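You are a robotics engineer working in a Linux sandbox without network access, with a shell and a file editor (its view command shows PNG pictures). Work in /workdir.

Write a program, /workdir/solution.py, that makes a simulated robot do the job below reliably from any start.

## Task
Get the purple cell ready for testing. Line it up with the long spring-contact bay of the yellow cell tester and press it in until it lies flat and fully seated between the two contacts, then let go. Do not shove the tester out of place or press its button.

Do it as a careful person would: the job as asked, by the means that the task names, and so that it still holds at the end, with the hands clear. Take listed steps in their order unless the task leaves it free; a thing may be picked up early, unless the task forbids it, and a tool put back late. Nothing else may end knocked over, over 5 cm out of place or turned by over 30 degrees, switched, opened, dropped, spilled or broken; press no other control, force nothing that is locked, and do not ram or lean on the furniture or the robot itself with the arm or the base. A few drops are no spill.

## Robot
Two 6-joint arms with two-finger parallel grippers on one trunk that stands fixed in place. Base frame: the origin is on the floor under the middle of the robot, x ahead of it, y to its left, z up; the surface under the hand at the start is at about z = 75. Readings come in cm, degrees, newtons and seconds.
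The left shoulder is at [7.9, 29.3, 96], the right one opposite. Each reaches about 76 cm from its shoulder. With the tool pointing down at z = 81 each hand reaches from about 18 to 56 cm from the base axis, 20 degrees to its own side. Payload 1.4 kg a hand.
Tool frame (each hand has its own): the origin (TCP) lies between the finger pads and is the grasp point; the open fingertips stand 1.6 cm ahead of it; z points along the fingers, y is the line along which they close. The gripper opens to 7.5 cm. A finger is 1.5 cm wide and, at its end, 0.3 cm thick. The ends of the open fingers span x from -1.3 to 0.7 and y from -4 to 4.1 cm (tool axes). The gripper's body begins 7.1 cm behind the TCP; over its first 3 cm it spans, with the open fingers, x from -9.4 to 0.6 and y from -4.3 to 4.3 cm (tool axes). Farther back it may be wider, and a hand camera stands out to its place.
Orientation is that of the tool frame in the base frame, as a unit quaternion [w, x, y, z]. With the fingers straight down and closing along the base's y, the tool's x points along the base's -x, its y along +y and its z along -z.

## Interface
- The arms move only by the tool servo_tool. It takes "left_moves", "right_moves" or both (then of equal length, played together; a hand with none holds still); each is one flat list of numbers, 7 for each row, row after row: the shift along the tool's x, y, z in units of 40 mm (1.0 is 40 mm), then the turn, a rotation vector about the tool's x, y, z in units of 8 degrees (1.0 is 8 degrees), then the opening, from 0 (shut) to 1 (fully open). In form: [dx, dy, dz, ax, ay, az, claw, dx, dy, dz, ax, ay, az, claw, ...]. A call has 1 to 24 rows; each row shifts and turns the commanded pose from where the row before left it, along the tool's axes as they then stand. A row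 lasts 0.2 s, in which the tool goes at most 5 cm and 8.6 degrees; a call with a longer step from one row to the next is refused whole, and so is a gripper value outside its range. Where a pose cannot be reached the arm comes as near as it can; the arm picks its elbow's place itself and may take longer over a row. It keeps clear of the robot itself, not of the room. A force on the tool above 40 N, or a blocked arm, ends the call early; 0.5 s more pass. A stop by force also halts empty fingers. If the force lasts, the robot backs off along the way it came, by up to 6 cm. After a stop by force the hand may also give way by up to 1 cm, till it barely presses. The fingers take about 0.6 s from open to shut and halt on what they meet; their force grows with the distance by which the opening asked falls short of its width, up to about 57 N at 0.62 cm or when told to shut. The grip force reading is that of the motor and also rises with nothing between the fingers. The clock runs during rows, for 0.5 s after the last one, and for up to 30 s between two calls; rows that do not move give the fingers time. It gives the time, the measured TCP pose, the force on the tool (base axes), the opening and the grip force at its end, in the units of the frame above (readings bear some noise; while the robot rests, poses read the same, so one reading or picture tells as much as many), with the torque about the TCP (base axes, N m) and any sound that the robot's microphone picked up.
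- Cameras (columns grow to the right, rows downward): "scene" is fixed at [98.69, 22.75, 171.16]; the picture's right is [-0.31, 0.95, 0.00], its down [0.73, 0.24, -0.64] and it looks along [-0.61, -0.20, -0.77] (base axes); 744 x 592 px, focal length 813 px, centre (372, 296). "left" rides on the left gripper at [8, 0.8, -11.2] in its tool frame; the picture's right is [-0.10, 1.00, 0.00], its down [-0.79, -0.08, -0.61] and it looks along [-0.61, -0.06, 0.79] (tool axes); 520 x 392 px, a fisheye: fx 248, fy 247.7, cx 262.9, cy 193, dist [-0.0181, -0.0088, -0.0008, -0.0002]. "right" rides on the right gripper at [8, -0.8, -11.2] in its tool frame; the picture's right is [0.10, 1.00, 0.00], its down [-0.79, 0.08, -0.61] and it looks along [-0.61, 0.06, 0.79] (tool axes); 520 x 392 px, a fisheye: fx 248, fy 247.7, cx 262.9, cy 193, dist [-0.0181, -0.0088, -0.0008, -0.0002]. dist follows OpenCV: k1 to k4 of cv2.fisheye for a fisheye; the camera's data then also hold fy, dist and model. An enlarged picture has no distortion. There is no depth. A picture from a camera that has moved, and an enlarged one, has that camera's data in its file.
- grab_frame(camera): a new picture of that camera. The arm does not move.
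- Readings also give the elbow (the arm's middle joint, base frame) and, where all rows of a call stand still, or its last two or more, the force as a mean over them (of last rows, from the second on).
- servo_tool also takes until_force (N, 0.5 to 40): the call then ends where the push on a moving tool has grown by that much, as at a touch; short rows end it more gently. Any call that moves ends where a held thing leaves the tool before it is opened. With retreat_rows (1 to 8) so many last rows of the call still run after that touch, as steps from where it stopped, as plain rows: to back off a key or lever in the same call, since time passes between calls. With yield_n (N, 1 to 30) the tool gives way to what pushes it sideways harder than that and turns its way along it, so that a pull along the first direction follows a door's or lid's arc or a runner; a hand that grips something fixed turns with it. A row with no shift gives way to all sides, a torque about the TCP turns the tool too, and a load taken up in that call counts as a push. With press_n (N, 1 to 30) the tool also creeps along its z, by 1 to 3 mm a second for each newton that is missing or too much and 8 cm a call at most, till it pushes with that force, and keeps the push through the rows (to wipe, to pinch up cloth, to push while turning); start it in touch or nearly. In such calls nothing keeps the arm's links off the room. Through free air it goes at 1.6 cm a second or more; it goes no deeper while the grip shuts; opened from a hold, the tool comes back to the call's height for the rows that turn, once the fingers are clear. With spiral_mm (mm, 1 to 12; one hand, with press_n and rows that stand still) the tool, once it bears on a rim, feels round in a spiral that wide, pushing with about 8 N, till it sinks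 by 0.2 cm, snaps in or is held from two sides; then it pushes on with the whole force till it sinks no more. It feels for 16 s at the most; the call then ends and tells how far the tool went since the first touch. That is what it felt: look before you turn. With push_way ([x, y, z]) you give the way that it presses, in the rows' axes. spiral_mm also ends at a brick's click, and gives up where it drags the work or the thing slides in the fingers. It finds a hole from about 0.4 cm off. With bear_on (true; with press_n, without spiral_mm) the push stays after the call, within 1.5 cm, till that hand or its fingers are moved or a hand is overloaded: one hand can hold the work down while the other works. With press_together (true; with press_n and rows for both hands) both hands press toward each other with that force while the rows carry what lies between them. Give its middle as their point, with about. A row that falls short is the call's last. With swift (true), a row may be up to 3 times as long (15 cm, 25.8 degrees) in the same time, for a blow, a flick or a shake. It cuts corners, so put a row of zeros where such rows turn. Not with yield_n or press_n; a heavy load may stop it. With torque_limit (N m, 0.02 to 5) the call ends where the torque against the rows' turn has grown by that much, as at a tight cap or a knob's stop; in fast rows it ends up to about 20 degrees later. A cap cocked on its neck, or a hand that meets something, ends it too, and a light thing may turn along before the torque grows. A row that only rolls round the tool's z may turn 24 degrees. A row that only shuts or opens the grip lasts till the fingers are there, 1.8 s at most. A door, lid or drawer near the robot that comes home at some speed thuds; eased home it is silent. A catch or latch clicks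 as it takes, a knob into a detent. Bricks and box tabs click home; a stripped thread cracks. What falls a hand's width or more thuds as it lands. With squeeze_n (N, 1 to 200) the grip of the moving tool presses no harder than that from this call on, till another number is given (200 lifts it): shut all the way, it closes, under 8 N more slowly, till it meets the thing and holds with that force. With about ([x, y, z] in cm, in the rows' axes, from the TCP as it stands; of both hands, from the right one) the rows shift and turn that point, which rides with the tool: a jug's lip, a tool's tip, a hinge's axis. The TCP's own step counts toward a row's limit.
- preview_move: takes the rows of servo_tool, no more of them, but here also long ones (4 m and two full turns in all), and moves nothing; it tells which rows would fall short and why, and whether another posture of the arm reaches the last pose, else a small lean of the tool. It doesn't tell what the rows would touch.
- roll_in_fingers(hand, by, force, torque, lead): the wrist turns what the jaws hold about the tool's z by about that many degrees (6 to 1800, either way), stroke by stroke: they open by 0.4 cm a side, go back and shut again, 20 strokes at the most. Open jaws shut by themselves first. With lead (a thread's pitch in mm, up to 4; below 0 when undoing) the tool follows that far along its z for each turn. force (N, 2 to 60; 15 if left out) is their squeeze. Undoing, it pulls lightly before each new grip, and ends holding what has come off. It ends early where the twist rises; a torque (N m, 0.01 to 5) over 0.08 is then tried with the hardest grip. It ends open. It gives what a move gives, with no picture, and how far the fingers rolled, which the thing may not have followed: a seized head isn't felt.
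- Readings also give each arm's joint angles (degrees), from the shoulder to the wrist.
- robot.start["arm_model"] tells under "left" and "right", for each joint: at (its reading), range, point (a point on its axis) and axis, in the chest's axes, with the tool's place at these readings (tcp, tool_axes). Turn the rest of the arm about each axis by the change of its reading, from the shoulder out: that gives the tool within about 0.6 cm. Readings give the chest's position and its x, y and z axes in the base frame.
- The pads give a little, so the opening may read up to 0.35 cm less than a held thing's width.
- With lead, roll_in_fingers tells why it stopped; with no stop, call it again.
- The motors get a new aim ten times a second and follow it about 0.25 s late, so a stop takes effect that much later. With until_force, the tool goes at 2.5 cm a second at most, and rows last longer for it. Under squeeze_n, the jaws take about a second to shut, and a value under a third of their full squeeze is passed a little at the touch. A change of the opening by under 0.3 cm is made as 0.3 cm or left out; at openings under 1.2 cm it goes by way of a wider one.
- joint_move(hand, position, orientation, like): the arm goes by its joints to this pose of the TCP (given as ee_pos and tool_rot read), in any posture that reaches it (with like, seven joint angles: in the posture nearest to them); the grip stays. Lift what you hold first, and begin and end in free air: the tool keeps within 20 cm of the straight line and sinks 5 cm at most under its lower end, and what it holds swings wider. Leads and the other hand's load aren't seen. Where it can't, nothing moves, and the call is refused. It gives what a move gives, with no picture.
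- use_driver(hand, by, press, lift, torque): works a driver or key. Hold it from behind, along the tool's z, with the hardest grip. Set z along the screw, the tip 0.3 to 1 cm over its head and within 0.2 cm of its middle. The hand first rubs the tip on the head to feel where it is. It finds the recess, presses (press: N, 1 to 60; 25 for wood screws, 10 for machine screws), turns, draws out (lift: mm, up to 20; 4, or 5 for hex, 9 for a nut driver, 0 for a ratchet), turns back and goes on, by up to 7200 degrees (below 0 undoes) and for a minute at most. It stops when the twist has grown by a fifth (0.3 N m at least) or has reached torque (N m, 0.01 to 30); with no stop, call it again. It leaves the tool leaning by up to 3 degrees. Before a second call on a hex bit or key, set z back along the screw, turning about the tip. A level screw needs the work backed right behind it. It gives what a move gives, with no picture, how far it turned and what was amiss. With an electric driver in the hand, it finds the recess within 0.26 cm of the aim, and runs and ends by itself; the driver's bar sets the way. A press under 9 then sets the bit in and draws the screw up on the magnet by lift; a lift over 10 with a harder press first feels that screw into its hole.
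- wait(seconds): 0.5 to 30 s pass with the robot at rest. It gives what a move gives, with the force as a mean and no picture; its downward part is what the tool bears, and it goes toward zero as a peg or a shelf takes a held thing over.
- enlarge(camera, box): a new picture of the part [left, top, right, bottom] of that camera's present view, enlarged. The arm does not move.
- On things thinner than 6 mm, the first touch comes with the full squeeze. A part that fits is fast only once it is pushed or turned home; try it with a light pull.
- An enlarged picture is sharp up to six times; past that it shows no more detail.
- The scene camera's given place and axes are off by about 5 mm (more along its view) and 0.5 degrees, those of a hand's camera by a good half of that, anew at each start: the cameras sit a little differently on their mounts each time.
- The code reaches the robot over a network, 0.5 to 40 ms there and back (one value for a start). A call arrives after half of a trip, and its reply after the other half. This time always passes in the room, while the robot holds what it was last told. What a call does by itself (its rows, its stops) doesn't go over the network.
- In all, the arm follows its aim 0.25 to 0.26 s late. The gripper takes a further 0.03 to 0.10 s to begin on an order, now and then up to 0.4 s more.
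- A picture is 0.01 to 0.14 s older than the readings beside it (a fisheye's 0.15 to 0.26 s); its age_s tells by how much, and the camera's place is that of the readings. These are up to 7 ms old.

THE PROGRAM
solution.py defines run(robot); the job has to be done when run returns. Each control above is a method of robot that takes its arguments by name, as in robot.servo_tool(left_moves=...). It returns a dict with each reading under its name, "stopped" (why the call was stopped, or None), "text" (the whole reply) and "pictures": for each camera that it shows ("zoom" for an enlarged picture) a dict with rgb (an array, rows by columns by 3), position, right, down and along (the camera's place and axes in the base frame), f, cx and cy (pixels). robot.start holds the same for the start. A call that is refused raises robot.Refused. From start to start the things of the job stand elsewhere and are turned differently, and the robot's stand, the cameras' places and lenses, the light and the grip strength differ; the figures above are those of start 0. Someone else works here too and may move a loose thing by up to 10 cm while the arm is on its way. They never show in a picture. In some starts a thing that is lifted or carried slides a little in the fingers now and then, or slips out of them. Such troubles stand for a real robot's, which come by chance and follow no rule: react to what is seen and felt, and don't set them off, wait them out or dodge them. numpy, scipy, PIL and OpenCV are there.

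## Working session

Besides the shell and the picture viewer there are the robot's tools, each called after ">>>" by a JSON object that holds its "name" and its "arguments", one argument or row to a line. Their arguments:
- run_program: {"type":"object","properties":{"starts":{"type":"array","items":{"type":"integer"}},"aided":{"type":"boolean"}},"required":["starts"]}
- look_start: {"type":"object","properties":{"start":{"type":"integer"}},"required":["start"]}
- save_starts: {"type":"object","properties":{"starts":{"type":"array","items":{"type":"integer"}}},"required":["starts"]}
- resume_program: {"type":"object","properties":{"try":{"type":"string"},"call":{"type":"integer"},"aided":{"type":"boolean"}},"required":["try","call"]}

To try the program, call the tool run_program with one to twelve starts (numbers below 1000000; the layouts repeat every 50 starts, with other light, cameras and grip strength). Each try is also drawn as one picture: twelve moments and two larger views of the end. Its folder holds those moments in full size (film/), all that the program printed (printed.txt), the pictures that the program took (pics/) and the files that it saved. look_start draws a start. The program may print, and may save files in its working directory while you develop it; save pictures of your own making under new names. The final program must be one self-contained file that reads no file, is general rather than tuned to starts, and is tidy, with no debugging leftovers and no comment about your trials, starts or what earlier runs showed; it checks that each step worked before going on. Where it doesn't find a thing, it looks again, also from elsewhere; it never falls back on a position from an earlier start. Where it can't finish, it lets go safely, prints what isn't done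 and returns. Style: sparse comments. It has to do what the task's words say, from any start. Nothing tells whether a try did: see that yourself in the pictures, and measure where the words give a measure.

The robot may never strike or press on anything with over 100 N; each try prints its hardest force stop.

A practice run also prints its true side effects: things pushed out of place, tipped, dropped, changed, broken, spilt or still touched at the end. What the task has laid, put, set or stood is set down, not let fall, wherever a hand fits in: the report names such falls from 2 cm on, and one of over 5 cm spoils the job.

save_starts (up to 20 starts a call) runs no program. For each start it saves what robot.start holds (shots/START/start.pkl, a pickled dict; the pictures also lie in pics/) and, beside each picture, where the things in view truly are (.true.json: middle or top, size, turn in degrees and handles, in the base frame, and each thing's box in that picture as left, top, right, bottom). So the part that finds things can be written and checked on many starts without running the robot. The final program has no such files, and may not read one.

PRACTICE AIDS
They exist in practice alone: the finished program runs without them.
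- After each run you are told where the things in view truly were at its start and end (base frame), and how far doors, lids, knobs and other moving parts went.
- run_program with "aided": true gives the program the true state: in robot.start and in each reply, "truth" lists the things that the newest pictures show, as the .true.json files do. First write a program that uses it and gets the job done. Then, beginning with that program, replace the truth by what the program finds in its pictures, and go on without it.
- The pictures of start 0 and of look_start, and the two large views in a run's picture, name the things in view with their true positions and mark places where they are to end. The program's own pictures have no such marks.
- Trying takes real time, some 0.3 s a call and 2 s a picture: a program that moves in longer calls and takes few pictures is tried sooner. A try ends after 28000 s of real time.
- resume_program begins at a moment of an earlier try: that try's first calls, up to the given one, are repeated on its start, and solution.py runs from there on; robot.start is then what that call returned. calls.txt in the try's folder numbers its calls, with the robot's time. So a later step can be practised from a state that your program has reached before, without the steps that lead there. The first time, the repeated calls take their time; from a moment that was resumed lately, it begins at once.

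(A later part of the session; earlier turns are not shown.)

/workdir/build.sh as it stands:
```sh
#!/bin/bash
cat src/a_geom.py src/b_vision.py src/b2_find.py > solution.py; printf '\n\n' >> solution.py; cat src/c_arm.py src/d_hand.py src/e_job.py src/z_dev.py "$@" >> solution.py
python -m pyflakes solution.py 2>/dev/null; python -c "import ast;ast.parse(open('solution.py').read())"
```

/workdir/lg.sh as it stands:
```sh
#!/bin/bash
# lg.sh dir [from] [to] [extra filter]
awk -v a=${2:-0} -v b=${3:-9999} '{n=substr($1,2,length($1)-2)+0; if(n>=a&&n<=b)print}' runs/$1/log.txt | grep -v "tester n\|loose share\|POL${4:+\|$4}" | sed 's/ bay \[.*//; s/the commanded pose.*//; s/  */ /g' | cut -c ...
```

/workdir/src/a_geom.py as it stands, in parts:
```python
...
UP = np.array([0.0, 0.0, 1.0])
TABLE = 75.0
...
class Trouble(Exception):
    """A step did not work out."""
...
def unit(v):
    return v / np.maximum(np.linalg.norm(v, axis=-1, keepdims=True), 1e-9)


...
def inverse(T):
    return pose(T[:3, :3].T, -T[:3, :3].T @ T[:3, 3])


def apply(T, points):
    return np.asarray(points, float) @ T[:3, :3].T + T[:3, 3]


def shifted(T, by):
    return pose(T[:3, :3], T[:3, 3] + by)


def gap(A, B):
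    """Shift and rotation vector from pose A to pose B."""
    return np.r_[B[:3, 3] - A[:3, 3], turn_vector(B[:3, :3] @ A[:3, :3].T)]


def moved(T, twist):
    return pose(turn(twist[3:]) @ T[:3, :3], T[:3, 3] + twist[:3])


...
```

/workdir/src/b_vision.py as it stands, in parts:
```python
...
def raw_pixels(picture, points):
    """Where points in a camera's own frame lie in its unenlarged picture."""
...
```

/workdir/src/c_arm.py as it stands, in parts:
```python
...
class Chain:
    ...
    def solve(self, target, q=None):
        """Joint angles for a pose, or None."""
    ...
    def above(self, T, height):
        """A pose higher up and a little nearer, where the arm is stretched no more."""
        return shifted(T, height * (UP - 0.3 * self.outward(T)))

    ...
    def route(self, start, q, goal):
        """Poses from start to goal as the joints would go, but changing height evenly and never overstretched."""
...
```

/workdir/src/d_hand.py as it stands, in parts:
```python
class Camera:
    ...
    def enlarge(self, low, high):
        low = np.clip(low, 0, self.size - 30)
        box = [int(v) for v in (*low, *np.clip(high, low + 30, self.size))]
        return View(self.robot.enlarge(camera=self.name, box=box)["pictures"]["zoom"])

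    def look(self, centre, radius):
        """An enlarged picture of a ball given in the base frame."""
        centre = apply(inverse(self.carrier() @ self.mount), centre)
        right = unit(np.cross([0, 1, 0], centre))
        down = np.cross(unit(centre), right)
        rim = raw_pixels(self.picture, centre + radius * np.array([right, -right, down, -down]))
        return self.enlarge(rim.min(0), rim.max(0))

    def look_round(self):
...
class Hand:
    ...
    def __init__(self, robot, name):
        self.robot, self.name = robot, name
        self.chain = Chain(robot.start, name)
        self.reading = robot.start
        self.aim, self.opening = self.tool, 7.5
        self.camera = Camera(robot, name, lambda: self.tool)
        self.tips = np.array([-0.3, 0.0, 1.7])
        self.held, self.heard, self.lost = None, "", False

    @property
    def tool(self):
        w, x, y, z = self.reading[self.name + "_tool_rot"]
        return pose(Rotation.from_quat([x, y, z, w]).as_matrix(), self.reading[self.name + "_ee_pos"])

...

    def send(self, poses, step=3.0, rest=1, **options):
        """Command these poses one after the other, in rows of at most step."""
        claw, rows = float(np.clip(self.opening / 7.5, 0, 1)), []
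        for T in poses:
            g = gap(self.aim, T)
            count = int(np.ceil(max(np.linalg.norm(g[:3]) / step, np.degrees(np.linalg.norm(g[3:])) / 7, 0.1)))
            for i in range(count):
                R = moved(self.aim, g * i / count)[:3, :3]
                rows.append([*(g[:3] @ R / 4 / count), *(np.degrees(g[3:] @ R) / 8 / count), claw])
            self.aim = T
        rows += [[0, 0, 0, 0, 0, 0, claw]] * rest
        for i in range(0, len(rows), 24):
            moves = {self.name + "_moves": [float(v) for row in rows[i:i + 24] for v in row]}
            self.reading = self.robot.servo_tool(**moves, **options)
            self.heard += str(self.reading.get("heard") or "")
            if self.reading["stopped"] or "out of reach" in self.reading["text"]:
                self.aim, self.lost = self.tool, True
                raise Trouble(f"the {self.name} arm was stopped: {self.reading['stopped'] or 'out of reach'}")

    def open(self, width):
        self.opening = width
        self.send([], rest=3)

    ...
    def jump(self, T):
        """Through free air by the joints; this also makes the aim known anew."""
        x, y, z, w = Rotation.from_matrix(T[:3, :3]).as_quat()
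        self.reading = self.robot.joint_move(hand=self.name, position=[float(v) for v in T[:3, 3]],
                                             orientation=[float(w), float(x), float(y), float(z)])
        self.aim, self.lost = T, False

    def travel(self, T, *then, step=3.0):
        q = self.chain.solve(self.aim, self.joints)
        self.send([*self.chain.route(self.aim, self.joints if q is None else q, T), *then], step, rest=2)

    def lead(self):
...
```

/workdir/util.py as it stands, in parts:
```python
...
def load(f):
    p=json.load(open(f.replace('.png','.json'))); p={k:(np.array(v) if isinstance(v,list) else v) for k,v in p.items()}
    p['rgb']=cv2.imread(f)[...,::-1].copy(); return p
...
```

```bash
cd /workdir; ./lg.sh 016_start3 | head -90; ./lg.sh 016_start36 150 260 "held" | head -70
```

```text
[2] tester [48.95 1.1 75. ] [0.71 0.7 0. ]
[3] cell [33.98 -9.73 75.57] [-0.68 -0.73 -0.02] 2.6
[3] plan left 1 0 0 None
[6] cell [34.08 -9.97 75.41] [-0.64 -0.77 0.01] 3.8
[8] cell [ 34.02 -10.06 75.42] [-0.64 -0.77 0.01] 5.2
[14] down [-0.12 0.15 0.33] [-0.08 1.34 -0.39 -0.96 -0.08 -0.46] 3.4
[15] down [-0.11 0.13 0.32] [-0.06 1.77 -0.28 -1.81 -0.02 -0.27] 4.1
[16] down [-0.1 0.12 0.3 ] [-0.02 1.92 0.31 -3.09 0.08 -0.12] 6.2
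[18] shut 1.3 [-0.08 0.08 0.44]
[19] held [-0.42 0.16 1.46] [ 1. -0.02 0. ] 0.58 1.3
[22] held [-0.36 0.13 1.43] [ 1. -0.02 0. ] 0.57 1.3
[22] carry 1.0 0 0.08256224947413338
[25] held [-0.27 0.14 1.55] [ 1. -0.01 0.01] 0.63 1.3
[25] at [-0.17 0.01 5.26] [ 0. -0.47 1.58] lead [-0.18 0.35 0.12 -0.18 0.25 -0.22] -0.03 TRUE [-0.21 0.07 5.4 ] yaw 44.0
[27] held [-0.23 0.17 1.49] [ 1. -0.01 0.01] 0.53 1.3
[27] at [-0. 0.14 4.14] [ 0. -0.11 0.66] lead [-0.11 0.61 -0.61 0.22 0.5 0.42] -0.05 TRUE [-0. 0.14 4.2 ] yaw 44.0
[29] held [-0.25 0.2 1.49] [ 1. -0.01 0. ] 0.53 1.3
[29] at [0.12 0.13 3.75] [0. 0.43 0.1 ] lead [-0.01 0.5 -0.15 -0.44 0.37 0.5 ] 0.77 TRUE [0.07 0.21 3.8 ] yaw 45.0
[31] held [-0.25 0.17 1.46] [ 1. -0.01 -0. ] 0.53 1.3
[31] at [ 0.08 -0.2 3.64] [-0. 0.44 -0.06] lead [ 0.05 0.03 -0.16 0.18 -0.17 0.44] -0.05 TRUE [ 0. -0.14 3.7 ] yaw 45.0
[33] held [-0.27 0.18 1.5 ] [ 1. -0.01 0.01] 0.53 1.3
[33] at [ 0. -0.01 3.71] [-0. -0.16 -0.18] lead [-0.02 -0.05 0.07 -0.08 -0.29 0.22] -0.48 TRUE [0. 0. 3.8] yaw 45.0
[35] held [-0.25 0.17 1.49] [ 1. -0.01 0.01] 0.6 1.3
[35] at [-0.03 0.02 3.26] [ 0. -0.52 -0.15] lead [-0.05 0.64 0.29 -0.39 -0.05 0.16] 0.79 TRUE [-0.07 0.07 3.3 ] yaw 45.0
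[37] held [-0.27 0.19 1.51] [ 1. -0.01 0.01] 0.61 1.3
[37] at [-0.01 -0.13 2.85] [-0. -0.42 -0.08] lead [-0.01 0.98 -0.06 0.05 -0.02 0.07] 1.1 TRUE [-0.07 -0.07 2.9 ] yaw 45.0
[39] held [-0.3 0.17 1.52] [ 1. -0.01 0.02] 0.45 1.3
[39] at [0. 0.02 2.39] [-0. -0.92 -0.26] lead [ 0.07 1. -0.36 0.36 -0.07 0. ] 1.83 TRUE [0. 0. 2.4] yaw 45.0
[45] cell [48.93 0.79 76.92] [ 0.68 0.73 -0.03] 5.6
[45] on tester [-0.1 0. 2.29] [ 1. 0.01 -0.02] 0.74 TRUE [0. 0. 2.4] yaw 45.0
[51] astride [ 0.01 -0. 0.44] 0.83 TRUE [0. 0. 2.4] yaw 45.0
[52] touch [ 0.07 -0.05 0.12] [ 0.06 0.72 0.42 -0.36 0.01 0.01] 1.1 TRUE [0. 0. 2.4] yaw 45.0
[53] pushed [-0.04 0.16 -0.77] [ 0.05 3.51 4.09 -0.09 -2.71 0.25] 13.26 snap 0.83 TRUE [0. 0. 1.9] yaw 45.0
[58] cell [48.95 0.85 76.53] [ 0.68 0.73 -0. ] 6.1
[58] on tester [-0.04 0.02 1.87] [1. 0.01 0. ] 0.82 TRUE [0. 0. 1.9] yaw 45.0
[151] at [-0.72 -0.24 3.78] [-0. 0.57 0.45] lead [-0.14 -0.19 0.06 -0.21 -0.24 0.05] -0.43 TRUE [-0.64 -0.21 3.9 ] yaw 45.0
[153] at [-0.23 -0.1 3.29] [-0. -5.26 0.72] lead [-0.31 -0.21 0.08 -0.11 -0.65 -0.14] -0.27 TRUE [0.07 0.07 3.8 ] yaw 46.0
[155] at [0.95 0.41 3.88] [-0. 5.47 -1.29] lead [ 0.32 -0.35 0.08 -0.22 0.48 0.02] -0.63 TRUE [0.99 0.42 4. ] yaw 47.0
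[157] at [-0.72 -0.15 3.61] [ 0. -0.23 0.55] lead [-0.07 -1.15 -0.19 0.16 -0.2 -0.13] -1.57 TRUE [-0.64 -0.07 3.8 ] yaw 45.0
[159] at [-0.47 -0.12 3.29] [-0. -5.91 1.21] lead [-0.25 -1.07 -0.23 0.12 0.24 -0.07] -2.07 TRUE [-0.14 0. 3.8 ] yaw 45.0
[161] at [0.86 0.23 4. ] [ 0. 3.9 -0.64] lead [ 0.27 -0.89 -0.4 0.16 0.55 0.34] -1.58 TRUE [0.99 0.28 4.2 ] yaw 47.0
[163] at [-0.26 -0.09 4.26] [ 0. 1.65 -0.23] lead [ 0.01 -1.03 0.14 -0.36 -0.39 0.26] -1.55 TRUE [-0.14 0. 4.4 ] yaw 46.0
[165] at [-0.73 -0.41 3.71] [-0. -5.06 1. ] lead [-0.32 1.03 -0.19 0.32 -0.4 -0.11] 1.61 TRUE [-0.42 -0.28 4.2 ] yaw 45.0
[167] at [0.78 0.47 3.8 ] [ 0. 4.33 -1.16] lead [ 0.16 0.55 -0.11 -0.01 0.48 0.05] 0.92 TRUE [0.78 0.49 3.9 ] yaw 47.0
[169] at [-0.55 0.06 3.76] [0. 0.45 0.27] lead [-0.12 -0.76 -0.79 0.42 -0.28 -0.07] -1.99 TRUE [-0.42 0.14 3.9 ] yaw 45.0
[171] at [-0.22 -0.19 3.69] [ 0. 4.25 -1.07] lead [-0.34 0.74 -0.77 0.52 -0.39 -0.23] 0.51 TRUE [-0.14 -0.14 3.9 ] yaw 47.0
[173] at [-0.03 0.11 3.47] [ 0. -0.74 -0.11] lead [-0.3 -1.04 -0.71 0.46 -0.46 -0.41] -2.35 TRUE [0.14 0.14 3.7 ] yaw 46.0
[175] at [-0.03 -0.09 3.2 ] [-0. -1.32 0.05] lead [-0.09 0.55 -0.04 0.02 -0.1 -0.17] 1.02 TRUE [ 0.14 -0. 3.5 ] yaw 46.0
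[177] at [0.02 0.01 2.9 ] [ 0. -0.13 -0.06] lead [-0.03 0.71 -0.03 -0.06 -0.16 -0.08] 1.24 TRUE [ 0.14 -0. 3.1 ] yaw 46.0
[179] at [ 0. -0.11 2.74] [ 0. -0.45 0.02] lead [ 0.02 0.91 -0.03 0.09 -0.02 0.06] 1.66 TRUE [ 0.21 -0.07 3. ] yaw 46.0
[181] at [ 0.02 -0.11 2.76] [ 0. -0.27 0. ] lead [ 0. 0.87 0.49 -0.23 0.02 0.03] 2.78 TRUE [ 0.21 -0.07 3. ] yaw 46.0
[183] at [-0.02 -0.13 2.7 ] [-0. -0.71 -0. ] lead [-0.03 1.27 0.09 0.25 -0.03 -0.02] 3.1 TRUE [ 0.21 -0.07 3. ] yaw 46.0
[189] cell [56.56 1.3 77.57] [0.67 0.71 0.22] 5.4
[189] on tester [-0.03 -0.03 2.5 ] [0.98 0.02 0.22] 0.76 TRUE [ 0.07 -0.07 2.5 ] yaw 46.0
[189] TROUBLE the cell does not lie between the contacts TRUE [ 0.07 -0.07 2.5 ] yaw 46.0
[192] tester [56.47 0.61 75. ] [ 0.71 0.7 -0. ]
[193] cell [56.47 0.73 77.34] [0.7 0.67 0.26] 6.1
[193] plan left 1 -16 0 None
[195] cell [56.46 1.37 77.47] [0.67 0.71 0.21] 6.1
[195] on tester [-0.08 -0.06 2.4 ] [0.98 0.02 0.2 ] 0.94 TRUE [ 0.07 -0.07 2.5 ] yaw 46.0
[197] cell [56.62 1.41 77.62] [0.67 0.71 0.23] 5.1
[197] on tester [-0.02 -0.02 2.52] [0.98 0.02 0.22] 0.93 TRUE [ 0.07 -0.07 2.5 ] yaw 46.0
[206] shut 1.31 [-0.12 0.02 -0.04]
[210] carry 1.0 -16 1.4465461926190422
[212] at [-0.15 0.93 3.42] [ 0. -0.58 -9.77] lead [-0.11 -0.99 -0.77 0.21 -0.24 -0.15] -2.62 TRUE [-0.15 0.98 3.5 ] yaw 46.0
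[214] at [-0.16 0.03 3.95] [-0. 0.03 0.03] lead [-0.23 -0.92 -0.82 0.16 -0.22 -0.39] -1.89 TRUE [-0.14 -0.02 4. ] yaw 36.0
[216] at [-0.06 0.02 4.03] [ 0. 0.38 -0.05] lead [-0.14 -0.52 -0.64 -0.03 0.23 -0.33] -1.34 TRUE [0. 0. 4.1] yaw 36.0
[218] at [-0.01 -0.24 4.12] [-0. 0.25 0.07] lead [-0.22 0.8 -0.11 -0.25 -0.39 -0.37] 0.78 TRUE [ 0.04 -0.28 4.2 ] yaw 36.0
[220] at [-0.07 -0.07 3.58] [-0. 0.06 0.1 ] lead [-0.28 0.86 -0.32 0. -0.4 -0.3 ] 0.89 TRUE [-0.06 -0.08 3.7 ] yaw 36.0
[222] at [ 0.01 -0.08 3.56] [-0. 0.52 0.02] lead [-0.08 0.39 -0.65 0.52 0.14 -0.25] -0.08 TRUE [ 0.02 -0.14 3.6 ] yaw 36.0
[224] at [-0.04 -0.01 3.34] [0. 0. 0.5] lead [-0.1 0.94 -0.47 0.12 0.01 -0.06] 1.21 TRUE [0. 0. 3.5] yaw 36.0
[226] at [-0.07 0.07 2.52] [-0. -0.27 0.63] lead [-0.01 0.44 0.07 -0.25 0.13 -0.15] 0.71 TRUE [-0.08 0.06 2.6 ] yaw 36.0
[232] cell [56.56 1.09 77.61] [0.8 0.6 0.01] 5.7
[232] on tester [-0.07 -0.08 2.46] [ 1. -0.01 0.01] 0.51 TRUE [-0.06 -0.08 2.5 ] yaw 35.0
[236] astride [0.05 0.08 0.39] 1.01 TRUE [-0.06 -0.08 2.5 ] yaw 35.0
[237] touch [ 0.07 -0.09 0.07] [-0.15 1.43 -0.92 0.71 -0.17 -0.13] 2.5 TRUE [-0.06 -0.08 2.5 ] yaw 35.0
[238] pushed [-0.28 0.36 -1.08] [-0.2 3.52 4.94 5.19 -1.74 0.85] 12.31 snap 0.95 TRUE [-0.06 -0.08 1.9 ] yaw 36.0
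[243] tester [56.39 0.56 75. ] [ 0.81 0.58 -0. ]
[244] cell [56.34 0.86 76.46] [ 0.81 0.59 -0.02] 6.5
[244] plan left 1 -12 8 None
[246] cell [56.47 1.22 77.16] [0.79 0.61 0.06] 6.0
[246] on tester [-0.05 -0. 1.94] [1. 0.01 0.06] 0.84 TRUE [0. 0. 1.9] yaw 36.0
[248] cell [56.56 1.32 77.15] [0.79 0.61 0.06] 5.6
[248] on tester [-0.06 -0.01 1.93] [1. 0.01 0.05] 0.84 TRUE [0. 0. 1.9] yaw 36.0
[249] cell [56.6 1.34 77.18] [0.79 0.61 0.04] 5.8
[249] on tester [-0.02 -0. 1.96] [1. 0. 0.03] 0.83 TRUE [0. 0. 1.9] yaw 36.0
[253] astride [-0.05 0.21 0.61] 1.03 TRUE [0. 0. 1.9] yaw 36.0
[254] touch [ 0.05 0.02 -0.2 ] [-0.05 0.88 0.44 -0.48 -0.12 0.1 ] 1.9 TRUE [0. 0. 1.9] yaw 36.0
[255] pushed [-0.11 0.03 -0.61] [ 0.01 2.74 7.87 3.06 -3.21 1.03] 15.13 0.95 TRUE [ 0.08 -0.06 1.8 ] yaw 36.0
[260] tester [56.46 0.5 75. ] [ 0.81 0.58 -0. ]
```

```bash
cd /workdir; for r in runs/01[4-8]*; do echo -n "$r: "; grep -A6 "carry" $r/log.txt | grep -m1 " at " | sed 's/lead.*TRUE/TRUE/; s/ bay.*//; s/  */ /g'; done; grep -h STOPPED runs/*/log.txt | cut -c1-220 | sort | uniq -c | head; python - <<'E'
import glob,cv2,json
for f in sorted(glob.glob('runs/016_start3/pics/*zoom*.png'))[:9]:
    j=json.load(open(f[:-4]+'.json')); print(f,cv2.imread(f).shape,j['f'],j.get('age_s'))
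E
```

```text
runs/014_start10: runs/014_start23: runs/014_start27: runs/014_start3: runs/014_start4: runs/014_start8: runs/015_start3: runs/016_start1: [67] at [-0.43 -0.73 4.96] [ 0. -0.27 -0.5 ] TRUE [-0.49 -0.64 5. ] yaw 45.0
runs/016_start23: [89] at [ 0.02 -0.59 5.07] [0. 2.69 0.77] TRUE [-0. -0.57 5.2 ] yaw 45.0
runs/016_start27: [84] at [-0.61 2.37 4.66] [ -0. -33.65 4.66] TRUE [0. 2.4 5.8] yaw 44.0
runs/016_start3: [25] at [-0.17 0.01 5.26] [ 0. -0.47 1.58] TRUE [-0.21 0.07 5.4 ] yaw 44.0
runs/016_start36: [64] at [-0.8 0.23 4.54] [-0. -1.61 1.03] TRUE [-0.71 0.28 4.7 ] yaw 44.0
runs/016_start5: [25] at [-0.24 0.28 4.25] [ 0. 1.11 -0.93] TRUE [-0.21 0.21 4.3 ] yaw 46.0
runs/017_start27: runs/018_start27:       1 [239] STOPPED stopped in row 13 (left hand): the held thing left the tool; the commanded pose is now the measured one None
      1 [256] STOPPED stopped in row 11 (left hand): the held thing left the tool; the commanded pose is now the measured one None
      1 [25] STOPPED stopped in row 3 (left hand): the held thing left the tool; the commanded pose is now the measured one None
      1 [91] STOPPED stopped in row 11 (left hand): the held thing left the tool; the commanded pose is now the measured one None
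runs/016_start3/pics/001_zoom.png (592, 744, 3) 813.3 0.105
runs/016_start3/pics/002_zoom.png (592, 744, 3) 2882.9 0.088
runs/016_start3/pics/003_zoom.png (592, 744, 3) 4260.6 0.064
runs/016_start3/pics/007_zoom.png (520, 520, 3) 725.8 0.216
runs/016_start3/pics/009_zoom.png (520, 520, 3) 1037.0 0.234
runs/016_start3/pics/022_zoom.png (520, 520, 3) 922.4 0.229
runs/016_start3/pics/026_zoom.png (520, 520, 3) 942.3 0.242
runs/016_start3/pics/030_zoom.png (520, 520, 3) 749.6 0.223
runs/016_start3/pics/033_zoom.png (520, 520, 3) 735.8 0.214grep: runs/015_start3/log.txt: No such file or directory
```

```bash
cd /workdir; cp -r src src_old_016; python - <<'E'
import re
p='src/d_hand.py'; s=open(p).read()
s=s.replace('''    def look(self, centre, radius):
        """An enlarged picture of a ball given in the base frame."""
        centre = apply(inverse(self.carrier() @ self.mount), centre)
        right = unit(np.cross([0, 1, 0], centre))
        down = np.cross(unit(centre), right)
        rim = raw_pixels(self.picture, centre + radius * np.array([right, -right, down, -down]))
        return self.enlarge(rim.min(0), rim.max(0))
''','''    def look(self, *balls):
        """An enlarged picture of balls, each a centre in the base frame and a radius."""
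        rims = []
        for centre, radius in balls:
            centre = apply(inverse(self.carrier() @ self.mount), centre)
            right = unit(np.cross([0, 1, 0], centre))
            down = np.cross(unit(centre), right)
            rims.extend(raw_pixels(self.picture, centre + radius * np.array([right, -right, down, -down])))
        return self.enlarge(np.min(rims, 0), np.max(rims, 0))
''')
s=s.replace('''        self.held, self.heard, self.lost = None, "", False
''','''        self.held = self.gauged = None
        self.heard, self.lost = "", False
''')
a=s.index('    def send(self'); b=s.index('    def open(self')
s=s[:a]+'''    def send(self, poses, rest=1, **options):
        """Command these poses one after the other, then some rows of rest."""
        claw, rows = float(np.clip(self.opening / 7.5, 0, 1)), []
        for T in poses:
            g = gap(self.aim, T)
            count = int(np.ceil(max(np.linalg.norm(g[:3]) / 3, np.degrees(np.linalg.norm(g[3:])) / 7.5, 0.1)))
            for i in range(count):
                R = moved(self.aim, g * i / count)[:3, :3]
                rows.append([*(g[:3] @ R / 4 / count), *(np.degrees(g[3:] @ R) / 8 / count), claw])
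            self.aim = T
        rows += [[0, 0, 0, 0, 0, 0, claw]] * rest
        for i in range(0, len(rows), 24):
            moves = {self.name + "_moves": [float(v) for row in rows[i:i + 24] for v in row]}
            self.reading = self.robot.servo_tool(**moves, **options)
            self.heard += str(self.reading.get("heard") or "")
            reason = self.reading["stopped"] or ("out of reach" if "out of reach" in self.reading["text"] else None)
            if reason and "left the tool" in reason and not self.held:
                self.aim = self.tool
                return
            if reason:
                self.aim, self.lost = self.tool, True
                raise Trouble(f"the {self.name} arm did not finish a move ({reason})")

    def glide(self, *poses, pace=2.5):
        """Along these poses, starting and ending gently so that the arm doesn't swing."""
        path = [self.aim, *poses]
        gaps = [gap(a, b) for a, b in zip(path, poses)]
        ends = np.cumsum([0] + [max(np.linalg.norm(g[:3]) / pace, np.degrees(np.linalg.norm(g[3:])) / 7, 1e-6)
                                for g in gaps])
        legs = int(ends[-1] / 11) + 1
        shares = (1 - np.cos(np.linspace(0, np.pi, int(1.6 * ends[-1] / legs) + 4)[1:])) / 2
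        for leg in range(legs):
            marks = np.interp((leg + shares) * ends[-1] / legs, ends, range(len(ends)))
            pieces = np.minimum(marks.astype(int), len(gaps) - 1)
            self.send([moved(path[i], gaps[i] * (mark - i)) for i, mark in zip(pieces, marks)], 3 * (leg == legs - 1))

'''+s[b:]
s=s.replace('''    def travel(self, T, *then, step=3.0):
        q = self.chain.solve(self.aim, self.joints)
        self.send([*self.chain.route(self.aim, self.joints if q is None else q, T), *then], step, rest=2)
''','''    def travel(self, T, *then, pace=2.5):
        q = self.chain.solve(self.aim, self.joints)
        self.glide(*self.chain.route(self.aim, self.joints if q is None else q, T), *then, pace=pace)

    def rise(self, height):
        """Up till the tool is this high over the table, straight at first."""
        way = TABLE + height - self.tool[2, 3]
        if way > 1:
            first = shifted(self.aim, min(way, 1.5) * UP)
            self.glide(first, self.chain.above(first, max(way - 1.5, 0)))
''')
s=s.replace('''        x, y, z, w = Rotation.from_matrix(T[:3, :3]).as_quat()
        self.reading = self.robot.joint_move''','''        self.rise(14)
        x, y, z, w = Rotation.from_matrix(T[:3, :3]).as_quat()
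        self.reading = self.robot.joint_move''')
open(p,'w').write(s)
E
grep -n "lost" src/*.py
```

```text
src/d_hand.py:42:        self.heard, self.lost = "", False
src/d_hand.py:84:                self.aim, self.lost = self.tool, True
src/d_hand.py:114:        self.aim, self.lost = T, False
src/e_job.py:399:            if hand.lost:
```

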